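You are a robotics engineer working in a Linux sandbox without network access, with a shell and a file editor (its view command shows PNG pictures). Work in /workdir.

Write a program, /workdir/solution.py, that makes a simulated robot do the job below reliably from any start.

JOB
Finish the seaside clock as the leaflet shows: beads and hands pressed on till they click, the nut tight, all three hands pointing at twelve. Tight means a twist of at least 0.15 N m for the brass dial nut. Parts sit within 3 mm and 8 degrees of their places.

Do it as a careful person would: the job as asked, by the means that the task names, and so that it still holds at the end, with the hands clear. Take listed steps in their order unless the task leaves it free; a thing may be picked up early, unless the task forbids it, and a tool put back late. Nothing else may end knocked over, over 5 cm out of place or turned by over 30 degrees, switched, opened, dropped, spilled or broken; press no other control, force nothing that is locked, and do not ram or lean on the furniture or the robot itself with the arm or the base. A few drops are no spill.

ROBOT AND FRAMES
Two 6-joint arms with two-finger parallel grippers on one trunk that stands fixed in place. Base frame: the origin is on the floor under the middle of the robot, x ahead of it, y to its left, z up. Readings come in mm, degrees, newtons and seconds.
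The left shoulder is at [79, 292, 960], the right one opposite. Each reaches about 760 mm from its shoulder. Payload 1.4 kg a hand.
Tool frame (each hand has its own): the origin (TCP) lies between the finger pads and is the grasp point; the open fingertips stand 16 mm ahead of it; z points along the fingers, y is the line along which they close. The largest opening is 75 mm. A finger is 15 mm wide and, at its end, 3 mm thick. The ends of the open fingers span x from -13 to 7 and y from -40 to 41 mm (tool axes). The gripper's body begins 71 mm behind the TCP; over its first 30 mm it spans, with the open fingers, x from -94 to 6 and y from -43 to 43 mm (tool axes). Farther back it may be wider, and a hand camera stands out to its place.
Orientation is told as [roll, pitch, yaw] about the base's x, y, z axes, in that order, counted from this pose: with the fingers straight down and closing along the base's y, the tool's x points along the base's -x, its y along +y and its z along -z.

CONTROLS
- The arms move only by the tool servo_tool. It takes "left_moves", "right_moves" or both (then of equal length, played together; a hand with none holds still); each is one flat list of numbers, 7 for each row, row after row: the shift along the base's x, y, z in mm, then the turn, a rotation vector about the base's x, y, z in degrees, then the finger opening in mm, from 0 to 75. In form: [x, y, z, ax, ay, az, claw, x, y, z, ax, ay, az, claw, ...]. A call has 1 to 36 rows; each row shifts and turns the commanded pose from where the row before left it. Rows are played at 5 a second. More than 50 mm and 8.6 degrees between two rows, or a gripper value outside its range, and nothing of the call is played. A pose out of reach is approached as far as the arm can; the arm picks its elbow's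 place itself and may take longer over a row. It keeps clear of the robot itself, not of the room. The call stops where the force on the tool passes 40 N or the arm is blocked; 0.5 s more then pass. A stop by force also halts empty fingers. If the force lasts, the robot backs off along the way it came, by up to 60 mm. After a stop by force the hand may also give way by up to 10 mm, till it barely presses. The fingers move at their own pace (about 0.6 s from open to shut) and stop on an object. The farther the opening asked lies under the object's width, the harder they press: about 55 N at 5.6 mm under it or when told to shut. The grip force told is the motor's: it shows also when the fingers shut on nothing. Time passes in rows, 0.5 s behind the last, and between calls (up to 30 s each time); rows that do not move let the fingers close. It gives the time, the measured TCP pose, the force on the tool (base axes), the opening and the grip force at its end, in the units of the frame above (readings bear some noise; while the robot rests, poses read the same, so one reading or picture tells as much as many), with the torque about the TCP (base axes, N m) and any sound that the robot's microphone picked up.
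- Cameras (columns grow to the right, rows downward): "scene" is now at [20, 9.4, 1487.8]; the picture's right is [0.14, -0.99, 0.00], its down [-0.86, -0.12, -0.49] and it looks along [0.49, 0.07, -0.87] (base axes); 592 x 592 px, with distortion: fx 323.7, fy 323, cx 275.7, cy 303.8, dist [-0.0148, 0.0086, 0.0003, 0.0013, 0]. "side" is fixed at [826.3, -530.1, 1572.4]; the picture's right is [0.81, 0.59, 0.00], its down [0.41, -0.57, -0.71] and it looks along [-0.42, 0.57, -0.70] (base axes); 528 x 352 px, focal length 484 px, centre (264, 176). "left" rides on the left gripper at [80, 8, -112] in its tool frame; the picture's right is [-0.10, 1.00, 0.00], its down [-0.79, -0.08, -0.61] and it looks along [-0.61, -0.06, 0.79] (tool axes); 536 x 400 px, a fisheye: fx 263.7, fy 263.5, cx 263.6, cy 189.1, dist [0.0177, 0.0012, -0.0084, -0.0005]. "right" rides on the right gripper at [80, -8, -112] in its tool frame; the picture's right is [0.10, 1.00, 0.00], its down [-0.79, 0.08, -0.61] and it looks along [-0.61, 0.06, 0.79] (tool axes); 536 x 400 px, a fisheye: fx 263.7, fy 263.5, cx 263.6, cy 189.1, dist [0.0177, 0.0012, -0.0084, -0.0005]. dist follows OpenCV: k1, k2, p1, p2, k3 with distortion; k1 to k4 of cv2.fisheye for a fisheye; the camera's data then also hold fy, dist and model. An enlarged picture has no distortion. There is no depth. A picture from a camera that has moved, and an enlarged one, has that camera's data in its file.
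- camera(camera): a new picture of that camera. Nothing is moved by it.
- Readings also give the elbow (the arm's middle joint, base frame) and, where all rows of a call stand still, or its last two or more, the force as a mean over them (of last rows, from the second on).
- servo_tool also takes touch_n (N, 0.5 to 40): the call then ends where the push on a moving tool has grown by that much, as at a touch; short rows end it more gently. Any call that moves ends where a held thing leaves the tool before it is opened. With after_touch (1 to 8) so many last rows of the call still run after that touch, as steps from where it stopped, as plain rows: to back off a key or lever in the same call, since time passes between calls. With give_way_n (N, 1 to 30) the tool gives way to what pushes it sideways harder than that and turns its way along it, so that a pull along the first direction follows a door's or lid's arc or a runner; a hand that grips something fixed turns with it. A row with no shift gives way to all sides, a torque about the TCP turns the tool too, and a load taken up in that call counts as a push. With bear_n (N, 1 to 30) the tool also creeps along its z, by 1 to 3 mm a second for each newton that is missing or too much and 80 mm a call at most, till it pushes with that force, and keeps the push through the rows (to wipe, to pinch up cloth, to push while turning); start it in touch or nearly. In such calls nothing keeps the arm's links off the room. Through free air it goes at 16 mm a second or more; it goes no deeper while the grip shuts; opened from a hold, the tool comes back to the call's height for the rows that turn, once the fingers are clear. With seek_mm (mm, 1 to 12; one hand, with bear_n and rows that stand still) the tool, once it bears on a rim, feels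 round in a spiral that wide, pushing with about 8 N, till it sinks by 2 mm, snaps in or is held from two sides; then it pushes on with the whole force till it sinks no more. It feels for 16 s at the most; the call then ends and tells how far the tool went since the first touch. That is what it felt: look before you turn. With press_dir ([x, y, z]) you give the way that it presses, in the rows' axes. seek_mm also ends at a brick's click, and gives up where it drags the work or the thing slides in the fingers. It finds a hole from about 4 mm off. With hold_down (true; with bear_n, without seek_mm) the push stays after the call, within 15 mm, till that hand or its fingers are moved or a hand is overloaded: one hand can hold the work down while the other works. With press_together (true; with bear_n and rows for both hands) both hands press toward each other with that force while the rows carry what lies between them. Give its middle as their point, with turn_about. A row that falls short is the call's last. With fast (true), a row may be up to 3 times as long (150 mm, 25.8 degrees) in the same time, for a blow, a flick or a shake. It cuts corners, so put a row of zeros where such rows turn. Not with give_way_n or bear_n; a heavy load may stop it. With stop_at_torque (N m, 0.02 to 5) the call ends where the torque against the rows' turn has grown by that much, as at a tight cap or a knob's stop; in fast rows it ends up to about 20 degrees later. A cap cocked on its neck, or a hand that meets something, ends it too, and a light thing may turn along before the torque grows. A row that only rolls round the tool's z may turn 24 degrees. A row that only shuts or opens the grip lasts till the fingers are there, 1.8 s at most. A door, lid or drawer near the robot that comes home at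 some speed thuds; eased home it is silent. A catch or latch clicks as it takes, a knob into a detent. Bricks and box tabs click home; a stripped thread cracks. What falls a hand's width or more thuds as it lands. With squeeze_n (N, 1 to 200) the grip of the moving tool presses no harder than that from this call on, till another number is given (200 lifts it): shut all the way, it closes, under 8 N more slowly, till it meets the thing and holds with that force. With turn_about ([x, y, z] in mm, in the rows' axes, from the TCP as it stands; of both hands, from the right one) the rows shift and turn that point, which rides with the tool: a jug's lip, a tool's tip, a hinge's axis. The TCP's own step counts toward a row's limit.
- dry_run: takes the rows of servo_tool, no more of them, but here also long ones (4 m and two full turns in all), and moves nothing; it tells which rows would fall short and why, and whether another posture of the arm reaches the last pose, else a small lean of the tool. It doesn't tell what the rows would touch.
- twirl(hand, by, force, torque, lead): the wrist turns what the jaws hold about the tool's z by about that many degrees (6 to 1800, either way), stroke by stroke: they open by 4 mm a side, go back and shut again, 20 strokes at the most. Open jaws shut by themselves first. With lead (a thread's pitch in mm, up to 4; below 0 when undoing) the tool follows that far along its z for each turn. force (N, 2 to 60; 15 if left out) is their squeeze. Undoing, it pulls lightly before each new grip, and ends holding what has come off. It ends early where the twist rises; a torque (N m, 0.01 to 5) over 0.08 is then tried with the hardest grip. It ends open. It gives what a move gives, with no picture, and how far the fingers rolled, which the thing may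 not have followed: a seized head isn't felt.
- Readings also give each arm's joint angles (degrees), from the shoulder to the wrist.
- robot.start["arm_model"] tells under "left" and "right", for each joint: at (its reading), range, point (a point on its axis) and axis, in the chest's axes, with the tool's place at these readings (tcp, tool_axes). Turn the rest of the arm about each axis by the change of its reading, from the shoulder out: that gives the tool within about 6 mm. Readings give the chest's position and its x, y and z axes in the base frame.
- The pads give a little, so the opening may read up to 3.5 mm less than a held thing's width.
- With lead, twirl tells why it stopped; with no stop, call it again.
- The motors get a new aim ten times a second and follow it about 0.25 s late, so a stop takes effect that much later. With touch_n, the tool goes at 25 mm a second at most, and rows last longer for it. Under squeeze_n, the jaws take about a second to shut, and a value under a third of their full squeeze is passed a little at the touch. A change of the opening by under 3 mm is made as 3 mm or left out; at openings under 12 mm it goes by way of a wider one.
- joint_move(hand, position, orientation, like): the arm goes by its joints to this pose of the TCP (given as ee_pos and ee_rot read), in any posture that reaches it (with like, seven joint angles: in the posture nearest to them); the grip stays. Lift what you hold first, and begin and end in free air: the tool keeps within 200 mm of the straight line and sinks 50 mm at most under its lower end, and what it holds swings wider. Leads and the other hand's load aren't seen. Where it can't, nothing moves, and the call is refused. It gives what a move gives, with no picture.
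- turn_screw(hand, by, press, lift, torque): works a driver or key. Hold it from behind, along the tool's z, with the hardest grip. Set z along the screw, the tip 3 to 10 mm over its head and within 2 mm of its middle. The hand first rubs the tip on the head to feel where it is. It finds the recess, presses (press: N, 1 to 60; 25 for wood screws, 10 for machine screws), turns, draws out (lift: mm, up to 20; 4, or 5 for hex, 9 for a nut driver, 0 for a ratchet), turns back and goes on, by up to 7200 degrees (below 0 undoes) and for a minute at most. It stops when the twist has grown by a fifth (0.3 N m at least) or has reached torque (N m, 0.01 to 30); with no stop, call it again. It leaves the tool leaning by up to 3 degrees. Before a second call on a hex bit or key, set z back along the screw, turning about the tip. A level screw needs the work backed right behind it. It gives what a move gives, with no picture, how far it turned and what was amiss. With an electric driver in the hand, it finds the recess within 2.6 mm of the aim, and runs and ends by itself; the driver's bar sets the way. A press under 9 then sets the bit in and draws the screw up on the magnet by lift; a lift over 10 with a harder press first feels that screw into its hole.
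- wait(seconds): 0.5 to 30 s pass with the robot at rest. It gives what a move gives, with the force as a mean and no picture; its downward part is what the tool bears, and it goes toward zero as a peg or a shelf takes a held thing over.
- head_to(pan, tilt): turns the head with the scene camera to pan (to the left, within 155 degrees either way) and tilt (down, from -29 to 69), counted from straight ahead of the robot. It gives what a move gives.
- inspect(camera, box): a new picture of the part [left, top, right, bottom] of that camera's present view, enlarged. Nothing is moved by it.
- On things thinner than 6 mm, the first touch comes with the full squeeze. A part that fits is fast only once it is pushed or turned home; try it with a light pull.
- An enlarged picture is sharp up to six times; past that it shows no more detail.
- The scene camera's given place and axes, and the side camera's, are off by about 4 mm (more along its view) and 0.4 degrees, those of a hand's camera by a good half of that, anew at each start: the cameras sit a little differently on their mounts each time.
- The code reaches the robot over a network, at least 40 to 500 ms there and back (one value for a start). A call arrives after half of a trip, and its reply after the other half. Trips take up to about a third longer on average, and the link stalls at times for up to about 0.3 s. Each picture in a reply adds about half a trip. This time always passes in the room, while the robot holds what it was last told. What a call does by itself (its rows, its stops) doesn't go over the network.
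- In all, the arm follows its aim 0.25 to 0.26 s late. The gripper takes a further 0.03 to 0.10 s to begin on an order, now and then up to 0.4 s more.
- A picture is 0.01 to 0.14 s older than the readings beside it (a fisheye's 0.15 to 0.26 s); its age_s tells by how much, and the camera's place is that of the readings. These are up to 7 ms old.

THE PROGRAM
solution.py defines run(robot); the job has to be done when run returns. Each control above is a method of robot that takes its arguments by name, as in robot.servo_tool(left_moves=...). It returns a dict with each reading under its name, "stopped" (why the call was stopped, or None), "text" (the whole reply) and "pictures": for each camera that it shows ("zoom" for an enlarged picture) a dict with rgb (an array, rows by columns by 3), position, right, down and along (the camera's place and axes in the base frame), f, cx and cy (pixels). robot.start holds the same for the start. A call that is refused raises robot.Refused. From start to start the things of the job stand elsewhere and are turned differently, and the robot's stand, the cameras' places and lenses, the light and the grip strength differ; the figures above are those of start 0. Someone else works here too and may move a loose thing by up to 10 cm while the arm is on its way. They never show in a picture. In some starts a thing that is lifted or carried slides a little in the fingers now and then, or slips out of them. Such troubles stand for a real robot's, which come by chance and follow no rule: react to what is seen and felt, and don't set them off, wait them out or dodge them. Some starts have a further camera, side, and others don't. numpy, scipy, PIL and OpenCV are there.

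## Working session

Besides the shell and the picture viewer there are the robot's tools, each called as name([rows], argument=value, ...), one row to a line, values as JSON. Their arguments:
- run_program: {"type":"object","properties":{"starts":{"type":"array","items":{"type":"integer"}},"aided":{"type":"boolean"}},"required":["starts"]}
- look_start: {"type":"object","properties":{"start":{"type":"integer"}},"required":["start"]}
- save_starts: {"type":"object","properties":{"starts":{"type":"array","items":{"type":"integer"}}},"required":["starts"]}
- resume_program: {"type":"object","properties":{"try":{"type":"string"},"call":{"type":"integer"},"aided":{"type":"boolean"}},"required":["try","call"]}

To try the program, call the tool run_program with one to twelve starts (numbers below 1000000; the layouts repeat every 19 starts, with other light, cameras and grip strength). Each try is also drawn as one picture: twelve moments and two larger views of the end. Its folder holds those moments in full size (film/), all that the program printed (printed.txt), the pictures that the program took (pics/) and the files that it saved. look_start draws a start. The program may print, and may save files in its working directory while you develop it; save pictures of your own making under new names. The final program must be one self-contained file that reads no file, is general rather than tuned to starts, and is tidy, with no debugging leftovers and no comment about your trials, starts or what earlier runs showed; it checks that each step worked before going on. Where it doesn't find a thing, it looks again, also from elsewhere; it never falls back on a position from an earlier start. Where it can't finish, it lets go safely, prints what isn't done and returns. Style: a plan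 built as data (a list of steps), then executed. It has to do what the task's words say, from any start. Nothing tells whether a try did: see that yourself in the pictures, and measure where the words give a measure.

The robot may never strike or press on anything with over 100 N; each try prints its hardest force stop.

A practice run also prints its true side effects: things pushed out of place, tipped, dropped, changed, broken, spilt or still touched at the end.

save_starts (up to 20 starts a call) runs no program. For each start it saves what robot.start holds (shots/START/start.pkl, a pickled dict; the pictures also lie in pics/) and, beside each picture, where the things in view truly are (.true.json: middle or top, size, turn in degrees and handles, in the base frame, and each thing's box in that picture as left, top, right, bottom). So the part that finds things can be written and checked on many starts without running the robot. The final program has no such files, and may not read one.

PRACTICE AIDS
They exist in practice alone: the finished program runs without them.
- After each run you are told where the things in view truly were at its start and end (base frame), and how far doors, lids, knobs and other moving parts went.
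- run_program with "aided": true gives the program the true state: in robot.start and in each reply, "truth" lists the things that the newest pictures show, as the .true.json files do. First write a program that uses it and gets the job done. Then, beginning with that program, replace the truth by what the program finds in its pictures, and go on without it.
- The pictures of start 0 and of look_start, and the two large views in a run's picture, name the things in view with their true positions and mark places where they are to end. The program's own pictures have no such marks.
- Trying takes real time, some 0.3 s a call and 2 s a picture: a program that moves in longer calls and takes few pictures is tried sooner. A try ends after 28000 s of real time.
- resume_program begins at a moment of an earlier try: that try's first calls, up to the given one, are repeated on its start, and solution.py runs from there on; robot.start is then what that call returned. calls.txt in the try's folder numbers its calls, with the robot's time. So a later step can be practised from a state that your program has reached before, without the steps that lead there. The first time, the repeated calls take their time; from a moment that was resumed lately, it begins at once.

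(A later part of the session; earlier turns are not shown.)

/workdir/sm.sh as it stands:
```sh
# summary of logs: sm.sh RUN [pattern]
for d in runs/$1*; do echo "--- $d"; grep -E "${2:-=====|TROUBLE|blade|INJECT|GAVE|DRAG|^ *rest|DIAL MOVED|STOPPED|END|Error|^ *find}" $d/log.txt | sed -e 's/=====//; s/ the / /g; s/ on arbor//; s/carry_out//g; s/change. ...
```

run_program(starts=[134,135,136,137,138,140,144,147,148,149,155,157])

```text
start 134: the program ran to its end; ended at 1688 s after 1208 calls; force stops 0; side effects: none; picture: runs/031_start134/film.png
truly, at the start (base frame, mm): white dial collar middle [318.0, 248.0, 761.0], turned -85.0 degrees; red flower bead middle [423.0, -322.0, 757.0], turned -85.0 degrees; pink flower bead middle [282.0, -88.0, 757.0], turned 0.0 degrees; white flower bead middle [479.0, -209.0, 757.0], turned -85.0 degrees; yellow flower bead middle [359.0, -327.0, 757.0], turned -85.0 degrees; white flower bead middle [414.0, -214.0, 757.0], turned -85.0 degrees; pink flower bead middle [468.0, -267.0, 757.0], turned -71.0 degrees; yellow flower bead middle [506.0, -152.0, 757.0], turned -89.0 degrees; pink flower bead middle [432.0, -282.0, 757.0], turned -21.0 degrees; white flower bead middle [354.0, -274.0, 757.0], turned -85.0 degrees; yellow flower bead middle [311.0, -247.0, 757.0], turned -116.0 degrees; white flower bead middle [479.0, -331.0, 757.0], turned -20.0 degrees; pink flower bead middle [391.0, -152.0, 757.0], turned 52.0 degrees; brass dial nut middle [318.0, 199.0, 755.0], turned 89.0 degrees; hour hand middle [430.0, 283.0, 762.0], turned -85.0 degrees; minute hand middle [446.0, 219.0, 762.0], turned -85.0 degrees
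truly, at the end (base frame, mm): white dial collar middle [446.0, -12.0, 776.0], turned -106.0 degrees; red flower bead middle [522.0, -5.0, 779.0], turned -64.0 degrees; pink flower bead middle [383.0, -57.0, 779.0], turned -24.0 degrees; white flower bead middle [491.0, -75.0, 779.0], turned -71.0 degrees; yellow flower bead middle [438.0, 64.0, 779.0], turned -34.0 degrees; white flower bead middle [414.0, -83.0, 779.0], turned -68.0 degrees; pink flower bead middle [376.0, 19.0, 779.0], turned -31.0 degrees; yellow flower bead middle [453.0, -89.0, 779.0], turned -80.0 degrees; pink flower bead middle [508.0, 33.0, 779.0], turned -2.0 degrees; white flower bead middle [401.0, 50.0, 779.0], turned -45.0 degrees; yellow flower bead middle [369.0, -20.0, 779.0], turned -101.0 degrees; white flower bead middle [477.0, 58.0, 779.0], turned 23.0 degrees; pink flower bead middle [516.0, -44.0, 779.0], turned 43.0 degrees; brass dial nut middle [446.0, -12.0, 783.0], turned 81.0 degrees; hour hand middle [465.0, -10.0, 790.0], turned -83.0 degrees; minute hand middle [475.0, -9.0, 797.0], turned -84.0 degrees
The clock is finished.

start 135: the program ran to its end; ended at 1677 s after 1250 calls; force stops 0; side effects: none; picture: runs/031_start135/film.png
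truly, at the start (base frame, mm): white dial collar middle [296.0, 385.0, 761.0], turned -92.0 degrees; red flower bead middle [415.0, -274.0, 746.0], turned 156.0 degrees; pink flower bead middle [185.0, 3.0, 746.0], turned -152.0 degrees; white flower bead middle [412.0, -77.0, 757.0], turned 179.0 degrees; yellow flower bead middle [243.0, -217.0, 757.0], turned 74.0 degrees; white flower bead middle [335.0, -86.0, 757.0], turned -92.0 degrees; pink flower bead middle [405.0, -123.0, 757.0], turned -119.0 degrees; yellow flower bead middle [438.0, -35.0, 757.0], turned 44.0 degrees; pink flower bead middle [353.0, -136.0, 757.0], turned 122.0 degrees; white flower bead middle [277.0, -159.0, 757.0], turned 23.0 degrees; yellow flower bead middle [225.0, -82.0, 757.0], turned 16.0 degrees; white flower bead middle [433.0, -184.0, 757.0], turned -80.0 degrees; pink flower bead middle [322.0, -49.0, 757.0], turned 129.0 degrees; brass dial nut middle [240.0, 249.0, 755.0], turned 110.0 degrees; hour hand middle [411.0, 406.0, 762.0], turned -92.0 degrees; minute hand middle [419.0, 341.0, 762.0], turned -92.0 degrees
truly, at the end (base frame, mm): white dial collar middle [390.0, 111.0, 776.0], turned -151.0 degrees; red flower bead middle [466.0, 110.0, 779.0], turned -175.0 degrees; pink flower bead middle [456.0, 148.0, 779.0], turned -80.0 degrees; white flower bead middle [427.0, 43.0, 779.0], turned -167.0 degrees; yellow flower bead middle [390.0, 187.0, 779.0], turned 123.0 degrees; white flower bead middle [350.0, 44.0, 779.0], turned -76.0 degrees; pink flower bead middle [323.0, 149.0, 779.0], turned -80.0 degrees; yellow flower bead middle [389.0, 33.0, 779.0], turned 71.0 degrees; pink flower bead middle [323.0, 72.0, 779.0], turned 151.0 degrees; white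 flower bead middle [352.0, 177.0, 779.0], turned 81.0 degrees; yellow flower bead middle [313.0, 111.0, 779.0], turned -51.0 degrees; white flower bead middle [429.0, 177.0, 779.0], turned -44.0 degrees; pink flower bead middle [456.0, 71.0, 779.0], turned -176.0 degrees; brass dial nut middle [389.0, 110.0, 783.0], turned 130.0 degrees; hour hand middle [409.0, 110.0, 790.0], turned -90.0 degrees; minute hand middle [419.0, 110.0, 797.0], turned -91.0 degrees
The clock is finished.

start 136: the program ran to its end; ended at 1513 s after 1220 calls; force stops 0; side effects: none; picture: runs/031_start136/film.png
truly, at the start (base frame, mm): white dial collar middle [359.0, 335.0, 761.0], turned -100.0 degrees; red flower bead middle [265.0, -252.0, 757.0], turned 49.0 degrees; pink flower bead middle [203.0, 26.0, 746.0], turned 137.0 degrees; white flower bead middle [370.0, -141.0, 757.0], turned -66.0 degrees; yellow flower bead middle [218.0, -272.0, 749.0], turned -9.0 degrees; white flower bead middle [300.0, -133.0, 757.0], turned 6.0 degrees; pink flower bead middle [421.0, -192.0, 757.0], turned -125.0 degrees; yellow flower bead middle [403.0, -95.0, 757.0], turned -100.0 degrees; pink flower bead middle [290.0, -178.0, 757.0], turned 173.0 degrees; white flower bead middle [241.0, -210.0, 757.0], turned 15.0 degrees; yellow flower bead middle [195.0, -106.0, 746.0], turned -93.0 degrees; white flower bead middle [375.0, -254.0, 757.0], turned -100.0 degrees; pink flower bead middle [357.0, -81.0, 757.0], turned -1.0 degrees; brass dial nut middle [270.0, 265.0, 751.0], turned 25.0 degrees; hour hand middle [475.0, 340.0, 762.0], turned -100.0 degrees; minute hand middle [474.0, 274.0, 762.0], turned -100.0 degrees
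truly, at the end (base frame, mm): white dial collar middle [415.0, 52.0, 776.0], turned -147.0 degrees; red flower bead middle [490.0, 38.0, 779.0], turned 116.0 degrees; pink flower bead middle [487.0, 78.0, 779.0], turned 9.0 degrees; white flower bead middle [441.0, -21.0, 779.0], turned -71.0 degrees; yellow flower bead middle [338.0, 64.0, 779.0], turned -125.0 degrees; white flower bead middle [365.0, -8.0, 779.0], turned 17.0 degrees; pink flower bead middle [355.0, 101.0, 779.0], turned -89.0 degrees; yellow flower bead middle [401.0, -25.0, 779.0], turned -91.0 degrees; pink flower bead middle [342.0, 25.0, 779.0], turned 178.0 degrees; white flower bead middle [388.0, 124.0, 779.0], turned 90.0 degrees; yellow flower bead middle [427.0, 127.0, 779.0], turned 21.0 degrees; white flower bead middle [464.0, 111.0, 779.0], turned -64.0 degrees; pink flower bead middle [473.0, 2.0, 779.0], turned 32.0 degrees; brass dial nut middle [414.0, 51.0, 783.0], turned 35.0 degrees; hour hand middle [433.0, 48.0, 790.0], turned -99.0 degrees; minute hand middle [443.0, 46.0, 797.0], turned -100.0 degrees
The clock is finished.

start 137: the program ran to its end; ended at 1863 s after 1564 calls; force stops 0; side effects: none; picture: runs/031_start137/film.png
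truly, at the start (base frame, mm): white dial collar middle [430.0, 323.0, 761.0], turned -102.0 degrees; red flower bead middle [327.0, -263.0, 757.0], turned -14.0 degrees; pink flower bead middle [296.0, -82.0, 757.0], turned -106.0 degrees; white flower bead middle [463.0, -179.0, 757.0], turned 74.0 degrees; yellow flower bead middle [251.0, -244.0, 757.0], turned -78.0 degrees; white flower bead middle [386.0, -147.0, 757.0], turned -102.0 degrees; pink flower bead middle [496.0, -226.0, 757.0], turned -56.0 degrees; yellow flower bead middle [523.0, -134.0, 757.0], turned 89.0 degrees; pink flower bead middle [382.0, -197.0, 757.0], turned 113.0 degrees; white flower bead middle [322.0, -202.0, 757.0], turned -167.0 degrees; yellow flower bead middle [326.0, -155.0, 757.0], turned 19.0 degrees; white flower bead middle [409.0, -309.0, 746.0], turned -31.0 degrees; pink flower bead middle [433.0, -77.0, 757.0], turned 170.0 degrees; brass dial nut middle [390.0, 274.0, 755.0], turned -84.0 degrees; hour hand middle [546.0, 323.0, 762.0], turned -102.0 degrees; minute hand middle [543.0, 258.0, 762.0], turned -102.0 degrees
truly, at the end (base frame, mm): white dial collar middle [474.0, 38.0, 776.0], turned -145.0 degrees; red flower bead middle [549.0, 19.0, 779.0], turned -17.0 degrees; pink flower bead middle [401.0, 16.0, 779.0], turned -113.0 degrees; white flower bead middle [528.0, 93.0, 779.0], turned 101.0 degrees; yellow flower bead middle [493.0, 112.0, 779.0], turned -51.0 degrees; white flower bead middle [496.0, -36.0, 779.0], turned -95.0 degrees; pink flower bead middle [530.0, -16.0, 779.0], turned -51.0 degrees; yellow flower bead middle [456.0, -37.0, 779.0], turned 132.0 degrees; pink flower bead middle [419.0, 90.0, 779.0], turned 140.0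 degrees; white flower bead middle [421.0, -18.0, 779.0], turned -152.0 degrees; yellow flower bead middle [400.0, 55.0, 779.0], turned 33.0 degrees; white flower bead middle [453.0, 111.0, 779.0], turned 131.0 degrees; pink flower bead middle [548.0, 59.0, 779.0], turned 173.0 degrees; brass dial nut middle [474.0, 37.0, 783.0], turned -109.0 degrees; hour hand middle [493.0, 33.0, 790.0], turned -103.0 degrees; minute hand middle [503.0, 30.0, 797.0], turned -104.0 degrees
The clock is finished.

start 138: the program ran to its end; ended at 2033 s after 1321 calls; force stops 0; side effects: none; picture: runs/031_start138/film.png
truly, at the start (base frame, mm): white dial collar middle [451.0, 222.0, 761.0], turned -90.0 degrees; red flower bead middle [488.0, -369.0, 757.0], turned -2.0 degrees; pink flower bead middle [366.0, -223.0, 746.0], turned 100.0 degrees; white flower bead middle [619.0, -250.0, 757.0], turned -5.0 degrees; yellow flower bead middle [464.0, -436.0, 746.0], turned 108.0 degrees; white flower bead middle [504.0, -247.0, 757.0], turned -90.0 degrees; pink flower bead middle [527.0, -341.0, 757.0], turned 167.0 degrees; yellow flower bead middle [547.0, -180.0, 757.0], turned 35.0 degrees; pink flower bead middle [491.0, -327.0, 757.0], turned 26.0 degrees; white flower bead middle [419.0, -352.0, 757.0], turned -123.0 degrees; yellow flower bead middle [439.0, -247.0, 757.0], turned -90.0 degrees; white flower bead middle [598.0, -420.0, 746.0], turned 96.0 degrees; pink flower bead middle [508.0, -211.0, 757.0], turned 11.0 degrees; brass dial nut middle [388.0, 51.0, 755.0], turned 173.0 degrees; hour hand middle [565.0, 246.0, 762.0], turned -90.0 degrees; minute hand middle [575.0, 181.0, 762.0], turned -90.0 degrees
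truly, at the end (base frame, mm): white dial collar middle [550.0, -50.0, 776.0], turned -105.0 degrees; red flower bead middle [628.0, -51.0, 779.0], turned 32.0 degrees; pink flower bead middle [483.0, -88.0, 779.0], turned 126.0 degrees; white flower bead middle [588.0, -118.0, 779.0], turned 4.0 degrees; yellow flower bead middle [474.0, -49.0, 779.0], turned 154.0 degrees; white flower bead middle [511.0, -117.0, 779.0], turned -76.0 degrees; pink flower bead middle [618.0, -13.0, 779.0], turned -163.0 degrees; yellow flower bead middle [550.0, -127.0, 779.0], turned 40.0 degrees; pink flower bead middle [484.0, -11.0, 779.0], turned 63.0 degrees; white flower bead middle [513.0, 17.0, 779.0], turned -80.0 degrees; yellow flower bead middle [552.0, 27.0, 779.0], turned -73.0 degrees; white flower bead middle [590.0, 16.0, 779.0], turned 156.0 degrees; pink flower bead middle [617.0, -90.0, 779.0], turned 20.0 degrees; brass dial nut middle [551.0, -50.0, 783.0], turned 149.0 degrees; hour hand middle [570.0, -51.0, 790.0], turned -91.0 degrees; minute hand middle [580.0, -51.0, 797.0], turned -91.0 degrees
The clock is finished.

start 140: the program ran to its end; ended at 3083 s after 1793 calls; force stops 0; side effects: none; picture: runs/031_start140/film.png
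truly, at the start (base frame, mm): white dial collar middle [414.0, 177.0, 761.0], turned -99.0 degrees; red flower bead middle [362.0, -474.0, 746.0], turned 136.0 degrees; pink flower bead middle [315.0, -232.0, 757.0], turned -24.0 degrees; white flower bead middle [524.0, -307.0, 757.0], turned -118.0 degrees; yellow flower bead middle [267.0, -415.0, 757.0], turned -164.0 degrees; white flower bead middle [420.0, -308.0, 757.0], turned 139.0 degrees; pink flower bead middle [495.0, -391.0, 757.0], turned 125.0 degrees; yellow flower bead middle [491.0, -277.0, 757.0], turned -7.0 degrees; pink flower bead middle [388.0, -349.0, 757.0], turned -99.0 degrees; white flower bead middle [319.0, -400.0, 757.0], turned 2.0 degrees; yellow flower bead middle [281.0, -300.0, 757.0], turned -99.0 degrees; white flower bead middle [427.0, -438.0, 757.0], turned 23.0 degrees; pink flower bead middle [395.0, -268.0, 757.0], turned 77.0 degrees; brass dial nut middle [396.0, 130.0, 755.0], turned -125.0 degrees; hour hand middle [530.0, 184.0, 762.0], turned -99.0 degrees; minute hand middle [530.0, 118.0, 762.0], turned -99.0 degrees
truly, at the end (base frame, mm): white dial collar middle [475.0, -110.0, 776.0], turned -115.0 degrees; red flower bead middle [552.0, -118.0, 779.0], turned 158.0 degrees; pink flower bead middle [412.0, -67.0, 779.0], turned -3.0 degrees; white flower bead middle [508.0, -181.0, 779.0], turned -99.0 degrees; yellow flower bead middle [482.0, -34.0, 779.0], turned -71.0 degrees; white flower bead middle [432.0, -174.0, 779.0], turned 161.0 degrees; pink flower bead middle [406.0, -144.0, 779.0], turned 167.0 degrees; yellow flower bead middle [469.0, -188.0, 779.0], turned 8.0 degrees; pink flower bead middle [539.0, -155.0, 779.0], turned -86.0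 degrees; white flower bead middle [442.0, -42.0, 779.0], turned 61.0 degrees; yellow flower bead middle [399.0, -105.0, 779.0], turned -23.0 degrees; white flower bead middle [519.0, -48.0, 779.0], turned 74.0 degrees; pink flower bead middle [545.0, -78.0, 779.0], turned 83.0 degrees; brass dial nut middle [475.0, -111.0, 783.0], turned -154.0 degrees; hour hand middle [494.0, -113.0, 790.0], turned -94.0 degrees; minute hand middle [505.0, -113.0, 797.0], turned -94.0 degrees
The clock is finished.

start 144: the program ran to its end; ended at 1935 s after 1574 calls; force stops 0; side effects: none; picture: runs/031_start144/film.png
truly, at the start (base frame, mm): white dial collar middle [396.0, 206.0, 761.0], turned -100.0 degrees; red flower bead middle [355.0, -353.0, 757.0], turned 61.0 degrees; pink flower bead middle [289.0, -201.0, 757.0], turned 162.0 degrees; white flower bead middle [474.0, -250.0, 757.0], turned 6.0 degrees; yellow flower bead middle [316.0, -435.0, 746.0], turned -153.0 degrees; white flower bead middle [340.0, -272.0, 757.0], turned -155.0 degrees; pink flower bead middle [453.0, -342.0, 757.0], turned -121.0 degrees; yellow flower bead middle [430.0, -219.0, 757.0], turned 14.0 degrees; pink flower bead middle [387.0, -301.0, 757.0], turned 15.0 degrees; white flower bead middle [264.0, -294.0, 757.0], turned 159.0 degrees; yellow flower bead middle [303.0, -254.0, 757.0], turned -100.0 degrees; white flower bead middle [407.0, -452.0, 746.0], turned 29.0 degrees; pink flower bead middle [377.0, -212.0, 757.0], turned -100.0 degrees; brass dial nut middle [326.0, 178.0, 755.0], turned -99.0 degrees; hour hand middle [513.0, 210.0, 762.0], turned -100.0 degrees; minute hand middle [511.0, 145.0, 762.0], turned -100.0 degrees
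truly, at the end (base frame, mm): white dial collar middle [455.0, -79.0, 776.0], turned -92.0 degrees; red flower bead middle [531.0, -91.0, 779.0], turned 66.0 degrees; pink flower bead middle [527.0, -51.0, 779.0], turned 120.0 degrees; white flower bead middle [483.0, -151.0, 779.0], turned 21.0 degrees; yellow flower bead middle [379.0, -68.0, 779.0], turned -86.0 degrees; white flower bead middle [503.0, -19.0, 779.0], turned -140.0 degrees; pink flower bead middle [395.0, -32.0, 779.0], turned -73.0 degrees; yellow flower bead middle [466.0, -4.0, 779.0], turned 51.0 degrees; pink flower bead middle [383.0, -108.0, 779.0], turned 49.0 degrees; white flower bead middle [407.0, -140.0, 779.0], turned -131.0 degrees; yellow flower bead middle [444.0, -156.0, 779.0], turned -103.0 degrees; white flower bead middle [427.0, -8.0, 779.0], turned 96.0 degrees; pink flower bead middle [515.0, -128.0, 779.0], turned -121.0 degrees; brass dial nut middle [455.0, -80.0, 783.0], turned -127.0 degrees; hour hand middle [474.0, -83.0, 790.0], turned -99.0 degrees; minute hand middle [484.0, -84.0, 797.0], turned -98.0 degrees
The clock is finished.

start 147: the program ran to its end; ended at 1671 s after 1378 calls; force stops 0; side effects: none; picture: runs/031_start147/film.png
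truly, at the start (base frame, mm): white dial collar middle [384.0, 335.0, 761.0], turned -96.0 degrees; red flower bead middle [390.0, -294.0, 746.0], turned 0.0 degrees; pink flower bead middle [329.0, -37.0, 757.0], turned -142.0 degrees; white flower bead middle [432.0, -140.0, 757.0], turned -23.0 degrees; yellow flower bead middle [277.0, -265.0, 757.0], turned 152.0 degrees; white flower bead middle [379.0, -157.0, 757.0], turned -33.0 degrees; pink flower bead middle [504.0, -215.0, 757.0], turned -154.0 degrees; yellow flower bead middle [528.0, -83.0, 757.0], turned -103.0 degrees; pink flower bead middle [398.0, -210.0, 757.0], turned -2.0 degrees; white flower bead middle [305.0, -207.0, 757.0], turned -179.0 degrees; yellow flower bead middle [296.0, -124.0, 757.0], turned -84.0 degrees; white flower bead middle [494.0, -333.0, 746.0], turned 69.0 degrees; pink flower bead middle [411.0, -75.0, 757.0], turned -62.0 degrees; brass dial nut middle [403.0, 267.0, 755.0], turned 49.0 degrees; hour hand middle [500.0, 347.0, 762.0], turned -96.0 degrees; minute hand middle [504.0, 282.0, 762.0], turned -96.0 degrees
truly, at the end (base frame, mm): white dial collar middle [457.0, 57.0, 776.0], turned -134.0 degrees; red flower bead middle [534.0, 48.0, 779.0], turned -54.0 degrees; pink flower bead middle [528.0, 87.0, 779.0], turned -152.0 degrees; white flower bead middle [489.0, -14.0, 779.0], turned -12.0 degrees; yellow flower bead middle [466.0, 133.0, 779.0], turned -171.0 degrees; white flower bead middle [412.0, -6.0, 779.0], turned -18.0 degrees; pink flower bead middle [396.0, 102.0, 779.0], turned -114.0 degrees; yellow flower bead middle [449.0, -20.0, 779.0], turned -64.0 degrees; pink flower bead middle [387.0, 25.0, 779.0], turned 28.0 degrees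; white flower bead middle [427.0, 127.0, 779.0], turned -139.0 degrees; yellow flower bead middle [381.0, 64.0, 779.0], turned -60.0 degrees; white flower bead middle [503.0, 118.0, 779.0], turned 115.0 degrees; pink flower bead middle [520.0, 11.0, 779.0], turned -32.0 degrees; brass dial nut middle [458.0, 56.0, 783.0], turned 39.0 degrees; hour hand middle [477.0, 54.0, 790.0], turned -96.0 degrees; minute hand middle [487.0, 53.0, 797.0], turned -96.0 degrees
The clock is finished.

start 148: the program ran to its end; ended at 2231 s after 1499 calls; force stops 0; side effects: none; picture: runs/031_start148/film.png
truly, at the start (base frame, mm): white dial collar middle [300.0, 247.0, 761.0], turned -94.0 degrees; red flower bead middle [287.0, -314.0, 757.0], turned -121.0 degrees; pink flower bead middle [230.0, -186.0, 757.0], turned 98.0 degrees; white flower bead middle [460.0, -230.0, 757.0], turned 86.0 degrees; yellow flower bead middle [231.0, -314.0, 757.0], turned -129.0 degrees; white flower bead middle [322.0, -225.0, 757.0], turned -94.0 degrees; pink flower bead middle [362.0, -286.0, 757.0], turned 1.0 degrees; yellow flower bead middle [391.0, -176.0, 757.0], turned -94.0 degrees; pink flower bead middle [318.0, -279.0, 757.0], turned -94.0 degrees; white flower bead middle [271.0, -254.0, 757.0], turned -90.0 degrees; yellow flower bead middle [237.0, -225.0, 757.0], turned 54.0 degrees; white flower bead middle [328.0, -378.0, 746.0], turned -59.0 degrees; pink flower bead middle [326.0, -171.0, 757.0], turned -94.0 degrees; brass dial nut middle [229.0, 210.0, 755.0], turned -40.0 degrees; hour hand middle [416.0, 264.0, 762.0], turned -94.0 degrees; minute hand middle [421.0, 198.0, 762.0], turned -94.0 degrees
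truly, at the end (base frame, mm): white dial collar middle [384.0, -29.0, 776.0], turned -111.0 degrees; red flower bead middle [460.0, -31.0, 779.0], turned -64.0 degrees; pink flower bead middle [315.0, -66.0, 779.0], turned 109.0 degrees; white flower bead middle [347.0, 39.0, 779.0], turned 126.0 degrees; yellow flower bead middle [385.0, 48.0, 779.0], turned 165.0 degrees; white flower bead middle [424.0, 37.0, 779.0], turned -81.0 degrees; pink flower bead middle [318.0, 11.0, 779.0], turned 50.0 degrees; yellow flower bead middle [381.0, -106.0, 779.0], turned -80.0 degrees; pink flower bead middle [451.0, 8.0, 779.0], turned -103.0 degrees; white flower bead middle [420.0, -97.0, 779.0], turned -132.0 degrees; yellow flower bead middle [306.0, -27.0, 779.0], turned 67.0 degrees; white flower bead middle [343.0, -95.0, 779.0], turned 67.0 degrees; pink flower bead middle [449.0, -69.0, 779.0], turned -115.0 degrees; brass dial nut middle [383.0, -29.0, 783.0], turned -151.0 degrees; hour hand middle [402.0, -30.0, 790.0], turned -92.0 degrees; minute hand middle [413.0, -29.0, 797.0], turned -91.0 degrees
The clock is finished.

start 149: the program ran to its end; ended at 1765 s after 1269 calls; force stops 0; side effects: none; picture: runs/031_start149/film.png
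truly, at the start (base frame, mm): white dial collar middle [261.0, 319.0, 761.0], turned -87.0 degrees; red flower bead middle [369.0, -302.0, 746.0], turned 61.0 degrees; pink flower bead middle [229.0, -26.0, 757.0], turned -41.0 degrees; white flower bead middle [386.0, -165.0, 757.0], turned 108.0 degrees; yellow flower bead middle [236.0, -282.0, 757.0], turned -151.0 degrees; white flower bead middle [338.0, -146.0, 757.0], turned -87.0 degrees; pink flower bead middle [436.0, -197.0, 757.0], turned 148.0 degrees; yellow flower bead middle [362.0, -74.0, 757.0], turned 171.0 degrees; pink flower bead middle [321.0, -200.0, 757.0], turned 155.0 degrees; white flower bead middle [268.0, -213.0, 757.0], turned 138.0 degrees; yellow flower bead middle [236.0, -129.0, 757.0], turned -30.0 degrees; white flower bead middle [389.0, -242.0, 757.0], turned -24.0 degrees; pink flower bead middle [307.0, -93.0, 757.0], turned -147.0 degrees; brass dial nut middle [217.0, 278.0, 755.0], turned 102.0 degrees; hour hand middle [374.0, 350.0, 762.0], turned -87.0 degrees; minute hand middle [388.0, 285.0, 762.0], turned -87.0 degrees
truly, at the end (base frame, mm): white dial collar middle [378.0, 55.0, 776.0], turned -176.0 degrees; red flower bead middle [455.0, 59.0, 779.0], turned 136.0 degrees; pink flower bead middle [314.0, 12.0, 779.0], turned -45.0 degrees; white flower bead middle [413.0, 123.0, 779.0], turned 135.0 degrees; yellow flower bead middle [374.0, 131.0, 779.0], turned -109.0 degrees; white flower bead middle [421.0, -10.0, 779.0], turned -91.0 degrees; pink flower bead middle [443.0, 97.0, 779.0], turned 150.0 degrees; yellow flower bead middle [383.0, -23.0, 779.0], turned 177.0 degrees; pink flower bead middle [310.0, 89.0, 779.0], turned -169.0 degrees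; white flower bead middle [344.0, -15.0, 779.0], turned 130.0 degrees; yellow flower bead middle [301.0, 50.0, 779.0], turned -50.0 degrees; white flower bead middle [336.0, 119.0, 779.0], turned 24.0 degrees; pink flower bead middle [447.0, 20.0, 779.0], turned -177.0 degrees; brass dial nut middle [378.0, 54.0, 783.0], turned 47.0 degrees; hour hand middle [397.0, 56.0, 790.0], turned -86.0 degrees; minute hand middle [408.0, 56.0, 797.0], turned -87.0 degrees
The clock is finished.

start 155: the program ran to its end; ended at 3223 s after 1901 calls; force stops 0; side effects: none; picture: runs/031_start155/film.png
truly, at the start (base frame, mm): white dial collar middle [359.0, 335.0, 761.0], turned -100.0 degrees; red flower bead middle [265.0, -252.0, 757.0], turned 49.0 degrees; pink flower bead middle [203.0, 26.0, 746.0], turned 137.0 degrees; white flower bead middle [370.0, -141.0, 757.0], turned -66.0 degrees; yellow flower bead middle [218.0, -272.0, 749.0], turned -9.0 degrees; white flower bead middle [300.0, -133.0, 757.0], turned 6.0 degrees; pink flower bead middle [421.0, -192.0, 757.0], turned -125.0 degrees; yellow flower bead middle [403.0, -95.0, 757.0], turned -100.0 degrees; pink flower bead middle [290.0, -178.0, 757.0], turned 173.0 degrees; white flower bead middle [241.0, -210.0, 757.0], turned 15.0 degrees; yellow flower bead middle [195.0, -106.0, 746.0], turned -93.0 degrees; white flower bead middle [375.0, -254.0, 757.0], turned -100.0 degrees; pink flower bead middle [357.0, -81.0, 757.0], turned -1.0 degrees; brass dial nut middle [270.0, 265.0, 751.0], turned 25.0 degrees; hour hand middle [475.0, 340.0, 762.0], turned -100.0 degrees; minute hand middle [474.0, 274.0, 762.0], turned -100.0 degrees
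truly, at the end (base frame, mm): white dial collar middle [415.0, 51.0, 776.0], turned -148.0 degrees; red flower bead middle [492.0, 37.0, 779.0], turned 116.0 degrees; pink flower bead middle [488.0, 77.0, 779.0], turned -101.0 degrees; white flower bead middle [466.0, 109.0, 779.0], turned -49.0 degrees; yellow flower bead middle [429.0, 126.0, 779.0], turned 63.0 degrees; white flower bead middle [390.0, 123.0, 779.0], turned 8.0 degrees; pink flower bead middle [357.0, 100.0, 779.0], turned -88.0 degrees; yellow flower bead middle [403.0, -26.0, 779.0], turned -91.0 degrees; pink flower bead middle [344.0, 24.0, 779.0], turned -179.0 degrees; white flower bead middle [442.0, -22.0, 779.0], turned 85.0 degrees; yellow flower bead middle [340.0, 64.0, 779.0], turned 29.0 degrees; white flower bead middle [367.0, -9.0, 779.0], turned -65.0 degrees; pink flower bead middle [475.0, 1.0, 779.0], turned 30.0 degrees; brass dial nut middle [416.0, 50.0, 783.0], turned -19.0 degrees; hour hand middle [476.0, 340.0, 762.0], turned -100.0 degrees; minute hand middle [474.0, 274.0, 762.0], turned -100.0 degrees
CRASH r(r,b,*a,**k)
              ~~~~~^^^^^^^^^^^^
  File "solution.py", line 2107, in _call
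    if NC[0]>CAP[0]: raise RuntimeError('cap')
                     ^^^^^^^^^^^^^^^^^^^^^^^^^
RuntimeError: cap

start 157: the program ran to its end; ended at 1347 s after 1201 calls; force stops 0; side effects: none; picture: runs/031_start157/film.png
truly, at the start (base frame, mm): white dial collar middle [451.0, 222.0, 761.0], turned -90.0 degrees; red flower bead middle [488.0, -369.0, 757.0], turned -2.0 degrees; pink flower bead middle [366.0, -223.0, 746.0], turned 100.0 degrees; white flower bead middle [619.0, -250.0, 757.0], turned -5.0 degrees; yellow flower bead middle [464.0, -436.0, 746.0], turned 108.0 degrees; white flower bead middle [504.0, -247.0, 757.0], turned -90.0 degrees; pink flower bead middle [527.0, -341.0, 757.0], turned 167.0 degrees; yellow flower bead middle [547.0, -180.0, 757.0], turned 35.0 degrees; pink flower bead middle [491.0, -327.0, 757.0], turned 26.0 degrees; white flower bead middle [419.0, -352.0, 757.0], turned -123.0 degrees; yellow flower bead middle [439.0, -247.0, 757.0], turned -90.0 degrees; white flower bead middle [598.0, -420.0, 746.0], turned 96.0 degrees; pink flower bead middle [508.0, -211.0, 757.0], turned 11.0 degrees; brass dial nut middle [388.0, 51.0, 755.0], turned 173.0 degrees; hour hand middle [565.0, 246.0, 762.0], turned -90.0 degrees; minute hand middle [575.0, 181.0, 762.0], turned -90.0 degrees
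truly, at the end (base frame, mm): white dial collar middle [550.0, -49.0, 776.0], turned -101.0 degrees; red flower bead middle [627.0, -50.0, 779.0], turned 32.0 degrees; pink flower bead middle [484.0, -88.0, 779.0], turned 130.0 degrees; white flower bead middle [589.0, -117.0, 779.0], turned 6.0 degrees; yellow flower bead middle [473.0, -50.0, 779.0], turned 154.0 degrees; white flower bead middle [512.0, -116.0, 779.0], turned -79.0 degrees; pink flower bead middle [617.0, -12.0, 779.0], turned -166.0 degrees; yellow flower bead middle [550.0, -127.0, 779.0], turned 41.0 degrees; pink flower bead middle [484.0, -11.0, 779.0], turned 62.0 degrees; white flower bead middle [512.0, 17.0, 779.0], turned -83.0 degrees; yellow flower bead middle [551.0, 27.0, 779.0], turned -58.0 degrees; white flower bead middle [589.0, 17.0, 779.0], turned 166.0 degrees; pink flower bead middle [617.0, -89.0, 779.0], turned 19.0 degrees; brass dial nut middle [550.0, -50.0, 785.0], turned 136.0 degrees; hour hand middle [565.0, 246.0, 762.0], turned -90.0 degrees; minute hand middle [575.0, 181.0, 762.0], turned -90.0 degrees
Stopped: the dial is not to be seen.
Not done: the nut on the arbor; the hour hand on the arbor; the minute hand on the arbor; the second hand on the arbor.
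```

```bash
cd /workdir; sh sm.sh 031 "TROUBLE|DRAG|STOPPED|HOOKERR|DIAL MOVED|FINAL|END" 75 900 | sed 's/STOPPED stopped[^;]*torque[^;]*;/T;/g'
```

```text
--- runs/031_start134
TROUBLE collar does not go over arbor | call 728 pic 231 | thread;T; commanded p;blade 337 FINAL off12 1.0 in tool 0.9;blade 350 FINAL off12 1.2 in tool 0.6;blade 353 FINAL off12 0.1 in tool 0.2;blade 366 FINAL off12 0.7 in tool 0.5;blade 369 FINAL off12 -0.5 in tool -0.5;blade 382 FINAL off12 1.7 in tool -1.4;END call 1208 cpu 88;

--- runs/031_start135
T; commanded po;blade 360 FINAL off12 -0.0 in tool 0.7;blade 373 FINAL off12 -0.0 in tool -0.2;blade 376 FINAL off12 -0.2 in tool 0.2;blade 389 FINAL off12 -0.0 in tool 0.5;blade 392 FINAL off12 -0.7 in tool -0.8;blade 410 FINAL off12 -3.5 in tool 0.0;END call 1250 cpu 113;

--- runs/031_start136
T; commanded pos;blade 376 FINAL off12 0.4 in tool 1.0;blade 389 FINAL off12 0.2 in tool 0.6;blade 392 FINAL off12 0.1 in tool 0.7;blade 405 FINAL off12 -0.0 in tool 0.1;blade 408 FINAL off12 -0.4 in tool -0.1;blade 422 FINAL off12 0.7 in tool -0.0;END call 1220 cpu 133;

--- runs/031_start137
TROUBLE pink bead does not go over pin at 1 | call 468 pic 140 | thread;TROUBLE white bead does not go over pin at 2 | call 870 pic 263 | thread;T; commanded po;blade 441 FINAL off12 1.0 in tool -0.2;blade 454 FINAL off12 0.5 in tool -1.7;blade 457 FINAL off12 1.2 in tool 0.4;blade 471 FINAL off12 -0.3 in tool 1.2;blade 474 FINAL off12 0.8 in tool -0.1;blade 487 FINAL off12 -0.5 in tool -0.2;END call 1564 cpu 109;

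--- runs/031_start138
T; commanded p;blade 340 FINAL off12 0.2 in tool 0.0;blade 353 FINAL off12 -0.3 in tool 1.2;blade 356 FINAL off12 0.3 in tool 0.3;blade 374 FINAL off12 -0.5 in tool 0.6;blade 377 FINAL off12 0.4 in tool 0.4;TROUBLE second has shifted in fingers | call 1238 pic 387 | thread;blade 401 FINAL off12 8.8 in tool 0.3;blade 407 FINAL off12 8.6 in tool -0.5;blade 420 FINAL off12 -0.7 in tool -2.8;END call 1321 cpu 89;

--- runs/031_start140
TROUBLE pink bead does not go over pin at 1 | call 486 pic 137 | thread;TROUBLE pink bead does not go over pin at 5 | call 771 pic 217 | thread;T; commanded p;sight 410 True [-1.5 -4.4 0.4 0. -0.7 1.9] DIAL MOVED [-3.7 -5.1 0. 0. 0. 4;blade 419 FINAL off12 -3.8 in tool 0.1;blade 432 FINAL off12 0.2 in tool 0.5;blade 435 FINAL off12 -4.0 in tool 0.0;blade 451 FINAL off12 0.3 in tool 1.9;blade 454 FINAL off12 -3.7 in tool 0.9;TROUBLE second has shifted in fingers | call 1628 pic 477 | thread;blade 491 FINAL off12 -5.8 in tool -12.6;blade 497 FINAL off12 -5.4 in tool 0.1;TROUBLE second has shifted in fingers | call 1714 pic 509 | thread;blade 523 FINAL off12 7.3 in tool 0.4;blade 529 FINAL off12 7.4 in tool -0.9;blade 542 FINAL off12 -0.5 in tool -0.7;END call 1793 cpu 119;

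--- runs/031_start144
TROUBLE pink bead does not go over pin at 5 | call 467 pic 162 | thread;TROUBLE white bead does not go over pin at 4 | call 922 pic 302 | thread;T; commanded po;blade 447 FINAL off12 0.1 in tool 0.3;sight 451 True [ 0. 0.1 -0.6 -0.1 0. 0. ] DIAL MOVED [ 3.5 -1.3 0. 0. 0. 2.;blade 460 FINAL off12 -1.0 in tool 0.4;blade 463 FINAL off12 -1.8 in tool 0.5;blade 476 FINAL off12 0.5 in tool 0.8;blade 479 FINAL off12 -1.7 in tool 0.9;blade 496 FINAL off12 0.5 in tool 1.7;END call 1574 cpu 111;

--- runs/031_start147
TROUBLE pink bead does not go over pin at 5 | call 577 pic 160 | thread;T; commanded po;blade 355 FINAL off12 -0.0 in tool 0.2;blade 368 FINAL off12 0.2 in tool 1.7;blade 371 FINAL off12 0.2 in tool 0.8;blade 384 FINAL off12 0.5 in tool 0.9;blade 387 FINAL off12 0.0 in tool 1.1;blade 400 FINAL off12 -1.5 in tool 0.9;END call 1378 cpu 94;

--- runs/031_start148
TROUBLE white bead does not go over pin at 2 | call 566 pic 179 | thread;TROUBLE white bead does not go over pin at 2 | call 807 pic 246 | thread;T; commanded pos;sight 411 True [-4.2 0.3 -0.2 0.3 0.3 1.2] DIAL MOVED [-3.8 -1.5 0. 0. 0. 2;blade 420 FINAL off12 -2.7 in tool 0.7;blade 433 FINAL off12 -0.0 in tool -0.1;blade 436 FINAL off12 -2.3 in tool 0.4;blade 449 FINAL off12 0.7 in tool 0.4;blade 452 FINAL off12 -2.9 in tool 0.0;blade 465 FINAL off12 1.0 in tool -1.5;END call 1499 cpu 105;

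--- runs/031_start149
TROUBLE white bead does not go over pin at 4 | call 733 pic 226 | thread;T; commanded po;blade 359 FINAL off12 0.0 in tool 0.5;blade 372 FINAL off12 0.2 in tool -0.8;blade 375 FINAL off12 -0.2 in tool 0.5;blade 388 FINAL off12 -0.0 in tool 0.5;blade 391 FINAL off12 -0.3 in tool 0.1;blade 404 FINAL off12 -1.3 in tool 0.6;END call 1269 cpu 99;

--- runs/031_start155
STOPPED stopped in row 2 (right): held thing left tool; commanded pose is n;TROUBLE part slipped from right | call 252 pic 103 | fetch pick shut_on gri;TROUBLE white bead does not go over pin at 2 | call 879 pic 309 | thread;TROUBLE white bead does not go over pin at 2 | call 1145 pic 377 | thread;TROUBLE white bead does not go over pin at 2 | call 1373 pic 444 | thread;T; commanded po;blade 622 FINAL off12 -0.3 in tool 1.2;END call 1901 cpu 181;

--- runs/031_start157
TROUBLE fingers do not get round nut | call 1125 pic 332 | screw take_again;TROUBLE recover dial is not to be seen | call 1138 pic 332 | recover find_d;TROUBLE recover dial is not to be seen | call 1147 pic 332 | recover find_d;TROUBLE recover dial is not to be seen | call 1156 pic 332 | recover find_d;TROUBLE recover dial is not to be seen | call 1165 pic 332 | recover find_d;TROUBLE recover dial is not to be seen | call 1174 pic 332 | recover find_d;TROUBLE recover dial is not to be seen | call 1183 pic 332 | recover find_d;TROUBLE recover dial is not to be seen | call 1192 pic 332 | recover find_d;TROUBLE recover dial is not to be seen | call 1201 pic 332 | recover find_d;END call 1201 cpu 73;
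```

```bash
cd /workdir && awk '/===== the nut/{f=1} f' runs/031_start157/log.txt | cut -c1-150 | grep -v "^ *note" | head -70
```

```text
===== the nut on the arbor  call 902 t 905.9
find nut s0.79 lean0 hd-44 [392.6  50.1 751. ]
way right cost 1.4 hd 46 tilt 24 pinch None direct 1.1s
 refit 282 0.52 [-0.5 -0.7  0.7  0.   0.  -0.1] tool [13.6  2.2 41.3] w 54.3
examine 281 nut s0.79 lean0 hd-44 [392.6  50.1 751. ] -> nut s0.66 lean0 hd-37 [393.8  52.5 751. ]
refit 283 0.51 [-0.8 -1.   1.2 -0.1  0.1 -0. ] tool [13.3  2.3 41.8] w 54.3
correct -1.1
settle True 2 [0.4 0.3 0.1] sag 0.1
refit 284 0.55 [-0.4  0.3  0.3 -0.   0.1 -0. ] tool [ 5.8  0.5 18.1] w 35.3
correct -0.2
refit 285 0.54 [ 0.8  0.2  0.   0.   0.  -0. ] tool [ 5.3  0.1 18.9] w 22.4
THREAD call 918
 sight 286 True [ 1.9 -0.2 -0.2 -0.2 -0.   0. ] 
  refit 287 0.51 [-0.   0.   0.   0.1  0.1 -0. ] tool [ 5.3  0.1 18.8] w 22.4
 load True [ 2.5  1.  33.5] 
 settle True 2 [ 0.2  0.3 -0.7] sag 0.1
 sight 288 True [-0.2 -0.1  0.1  0.   0.  -0.1] 
 settle False 10 [-0.6  0.2 -2.2] sag 0.2
 press 3.0 [0.8 0.3 9.1] [1.13, 1.01, 4.06]
 sight 289 True [ 0.3  0.4  0.6  0.1 -0.1  0. ] 
  refit 290 0.48 [ 0.  -0.  -0.  -0.3  0.6 -0. ] tool [ 5.3  0.1 18.9] w 22.4
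 load True [ 1.2  0.7 -0.9] 
 press 0 [ 1.5  1.  10.1] [-1.18, -0.33, 0.33]
SCREW call 942
  sight 291 True [-0.2 -0.2 -0.4 -0.1  0.1  0. ] 
  refit 293 0.51 [-0.   0.   0.8 -0.4  0.6  0. ] tool [ 6.6  0.  17.4] w 34.6
 on_post [-0.   0.  -0.  -0.4  0.6  0. ]
  sight 294 True [ 1.6 -0.2  0.9 -0.3 -0.2 -0.1] 
  refit 296 0.54 [ 0.3 -0.  -0.3 -0.8  0.2  0. ] tool [11.4  3.1 23.5] w 34.6
 on_post [ 0.3 -0.   0.9 -0.8  0.1  0. ]
  press 0 [-0.8 -0.5  6.2] [9.31, 3.39, 0.34]
 settle False 3 [-1.1 -0.5 -7.9] HELD UP
 settle True 2 [-1.1 -0.4 -0.1] sag 0.8
  press 10.0 [-0.6 -1.   8. ] [2.57, 0.92, 10.64]
  press 0 [ 0.9 -2.9 10.8] [-0.59, -0.14, 0.2]
  sight 297 True [ 0.2  0.8 -0.6 -0.1  0.1  0.1] 
  refit 299 0.53 [ 0.  -0.   0.2 -0.7  0.2  0. ] tool [ 6.7 -0.8 21.8] w 33.1
 on_post [ 0.  -0.  -0.2 -0.7  0.2  0. ]
  press 0 [ 7.   3.2 24.9] [-1.2, -0.04, -0.05]
 settle False 4 [ 7.   3.1 11.9] HELD UP
 settle True 2 [-0.4  0.1 -0.7] sag 0.4
  press 10.0 [-0.8 -1.   6.9] [-0.94, 0.26, 10.24]
  press 0 [ 0.7 -0.7  9.3] [-2.92, -1.57, 0.34]
  sight 300 True [ 0.2 -0.  -0.3  0.  -0.  -0. ] 
  refit 302 0.55 [ 0.  -0.   0.3 -0.7  0.2  0. ] tool [ 6.   1.3 20.4] w 33.1
 on_post [ 0.  -0.  -0.5 -0.7  0.2  0. ]
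 settle True 6 [1.  0.3 0.6] sag 0.2
  press 10.0 [-1.3 -1.3  7. ] [-0.09, -0.14, 11.23]
  press 0 [ 1.1 -0.6  8.6] [-5.39, -3.42, 0.07]
  sight 303 True [ 0. -0.  0. -0. -0. -0.] 
  refit 305 0.54 [ 0.  -0.   0.5 -0.8  0.2  0. ] tool [ 7.  -0.  20.6] w 33.1
 on_post [ 0.  -0.  -0.7 -0.8  0.2  0. ]
 settle False 6 [1.9 1.  1.5] sag 0.1
 settle True 1 [-0.6  0.   0.6] sag -0.0
  press 10.0 [-1.2 -1.1  6.9] [3.67, 1.54, 12.12]
  press 0 [ 0.6 -0.8  8.8] [-5.87, -4.48, 0.09]
  sight 306 True [ 0.5  0.  -0.1  0.   0.   0.1] 
  refit 308 0.54 [ 0.  -0.  -0.9 -0.8  0.2  0. ] tool [ 7.2  0.6 20.2] w 33.1
 on_post [ 0.  -0.  -0.9 -0.8  0.1  0. ]
 settle True 5 [ 0.8  0.8 -0.4] sag 0.4
  press 10.0 [-1.2 -0.9  6.2] [-0.6, -0.16, 11.15]
  press 0 [1.2 0.5 9. ] [-2.42, -2.3, 0.33]
  sight 309 True [ 0.1 -0.   0.5 -0.  -0.1 -0. ] 
  refit 311 0.54 [ 0.  -0.   0.5 -0.8  0.2  0. ] tool [ 8.8  0.8 22.4] w 33.1
 on_post [ 0.  -0.  -1.1 -0.8  0.2  0. ]
 settle True 4 [-0.2  0.1  0.5] sag 0.1
  press 10.0 [-1.  -1.4  6.7] [-3.41, -1.16, 10.91]
  press 0 [ 1.2 -0.7  8.5] [-1.95, -0.95, 1.42]
  sight 312 True [-0.2 -0.3 -0.7  0.1  0.1  0. ] 
  refit 314 0.57 [ 0.  -0.   0.3 -0.8  0.2  0. ] tool [ 4.  -1.  17.9] w 33.1
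```

```bash
cd /workdir && cat t33.py t34.py; python3 t33.py 031 | tail -20; python3 t33.py 024 | tail -20
```

```text
from dev import *
from S import *
import re,sys
rows=[]
for d in sorted(sum([glob.glob(f'runs/{r}_*') for r in sys.argv[1:]],[])):
    if not os.path.exists(d+'/sights.pkl'): continue
    Sg=pickle.load(open(d+'/sights.pkl','rb')); k=-1; cur=None
    for l in open(d+'/log.txt'):
        w=l.split()
        if not w: continue
        if w[0]=='=====': name=w[2]; cur=None
        if w[0]=='THREAD': cur=dict(d=d[-3:],name=name,q=None,held=0,rounds=0,calls=[]); rows.append(cur)
        if w[0] in('on_post','SCREW','TROUBLE'): cur=None
        if w[0]=='sight' and w[2]=='True':
            k+=1
            if cur: cur['q']=Sg[k][1]; cur['spare']=joints_for(Sg[k][0],forward(Sg[k][0],Sg[k][1]))[1]; cur['tilt']=tool_tilt(Sg[k][2]); cur['reach']=radial(Sg[k][0],Sg[k][2][:3,3])[1]
        if cur:
            if 'HELD UP' in l: cur['held']+=1
            if w[:2]==['press','3.0']: cur['rounds']+=1
rows=[r for r in rows if r['q'] is not None]
for lo,hi in ((0,10),(10,15),(15,20),(20,30),(30,45),(45,70),(70,100),(100,150),(150,400)):
    e=[r for r in rows if lo<=r['spare']<hi]
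    if e: print(lo,hi,len(e),'held %.2f rounds %.2f'%(np.mean([r['held']>0 for r in e]),np.mean([r['rounds'] for r in e])))
for r in rows:
    if r['held'] or r['rounds']>3: print(r['d'],r['name'],r['q'].round(),'spare %.0f tilt %.0f reach %.0f'%(r['spare'],r['tilt'],r['reach']),r['held'],r['rounds'])
import glob,sys,re
for d in sorted(sum([glob.glob(f'runs/{r}_*') for r in sys.argv[2:]],[])):
    cur=None; out=[]; prev=''
    for l in open(d+'/log.txt'):
        w=l.split()
        if not w: continue
        if w[0]=='=====': name=w[2]+(w[8] if w[3]=='bead' else ''); cur=None
        if w[0]=='THREAD': cur=[d[-3:]+' '+name]; out.append(cur); st=None
        if w[0] in('on_post','SCREW','TROUBLE'): cur=None
        if cur is None: continue
        v=re.search(r'\[(.*?)\]',l); v=v and ','.join('%.1f'%float(x) for x in v.group(1).replace(',',' ').split()[:3])
        if w[0]=='settle': st=v
        if w[0]=='press': prev=w[1]
        if w[0]=='refit': pic=w[1]
        if w[0]=='load' and prev=='3.0': cur.append(f'{st}>{v}#{pic}'); prev=''
    for c in out:
        if len(c)>int(sys.argv[1]): print(' | '.join(c))
137 white [40. 59. 61. 21. -0. -2.] spare 43 tilt 39 reach 599 0 5
138 pink [27. 58. 65. 10.  1.  3.] spare 51 tilt 45 reach 618 2 1
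138 second [-41.  61.  48.  39.  22.  34.] spare 23 tilt 37 reach 597 1 1
140 pink [ 17.  46.  85.  25.  -8. -25.] spare 95 tilt 27 reach 502 3 10
140 pink [ 25.  34. 103.  31.   1.   2.] spare 149 tilt 13 reach 386 8 10
140 second [-50.  60.  50.  40.  19.  42.] spare 26 tilt 30 reach 569 0 4
144 pink [ 30.  36. 101.  33.   3.   0.] spare 143 tilt 10 reach 378 8 10
144 pink [ 30.  31. 103.  36.   3.  -1.] spare 150 tilt 10 reach 365 7 6
144 white [ 24.  32. 107.  28.   3.  -0.] spare 160 tilt 13 reach 371 8 10
147 pink [45. 45. 83. 34.  1.  2.] spare 92 tilt 17 reach 463 0 10
148 white [ 30.  32. 107.  20.  -0.  -1.] spare 161 tilt 20 reach 411 10 10
148 white [ 29.  38.  95.  33.  -2. -15.] spare 125 tilt 13 reach 418 6 10
148 white [ 36.  30. 105.  39.   1.  -0.] spare 154 tilt 6 reach 352 5 5
149 white [ 47.  35. 102.  26.   1.   0.] spare 147 tilt 12 reach 397 9 10
155 white [ 35.  46.  82.  35.  -1. -15.] spare 90 tilt 17 reach 461 3 10
155 white [ 35.  46.  82.  34.  -2. -16.] spare 90 tilt 18 reach 466 3 10
155 white [ 35.  44.  88.  29.  -0. -15.] spare 104 tilt 20 reach 461 6 10
157 red [24. 63. 53. 26.  1.  2.] spare 30 tilt 37 reach 620 1 1
157 pink [34. 57. 55. 51.  0.  1.] spare 34 tilt 15 reach 519 0 5
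157 pink [27. 63. 52. 23.  1.  3.] spare 28 tilt 41 reach 634 0 8
119 pink [27. 72. 34. 38.  2.  2.] spare 8 tilt 35 reach 630 0 7
119 white [35. 79. 16. 69.  1.  3.] spare 0 tilt 15 reach 550 6 3
119 second [-38.  78.  15.  62.  13.  31.] spare 0 tilt 26 reach 586 1 2
119 second [-40.  76.  22.  57.  22.  32.] spare 1 tilt 31 reach 588 4 2
120 pink [35. 79. 21. 47. -1. -2.] spare 1 tilt 32 reach 614 10 10
120 white [38. 66. 45. 32. -0. -2.] spare 20 tilt 34 reach 609 2 4
122 red [43. 62. 52. 27. -1. -5.] spare 29 tilt 35 reach 613 0 8
123 white [43. 60. 57. 27.  1. -3.] spare 36 tilt 36 reach 606 1 3
126 second [-12.  65.  51.  84.  -7.  19.] spare 27 tilt -23 reach 389 2 9
127 red [-20.  54.  65.  35.   4.  14.] spare 50 tilt 25 reach 549 0 6
127 yellow [37. 46. 84.  9.  3. -6.] spare 94 tilt 39 reach 563 0 4
127 yellow [-13.  29. 109.  10.  -2.   1.] spare 169 tilt 30 reach 450 1 4
127 pink [-24.  55.  64.  35.   4.  14.] spare 48 tilt 26 reach 555 0 4
131 pink [47. 57. 57. 41.  1.  1.] spare 36 tilt 26 reach 550 2 1
131 white [33. 72. 30. 54.  0.  1.] spare 5 tilt 25 reach 582 1 1
131 white [-20.  29. 112.   9.  -2.  -3.] spare 178 tilt 31 reach 428 0 4
132 red [-21.  62.  51.  34.   1.  -0.] spare 28 tilt 32 reach 597 0 8
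132 white [32. 60. 55. 27.  0. -5.] spare 33 tilt 35 reach 610 1 1
132 white [46. 63. 54. 25.  1. -4.] spare 32 tilt 34 reach 611 1 8
132 collar [-24.  52.  67.  37.  -1.  -0.] spare 55 tilt 23 reach 529 1 2
```

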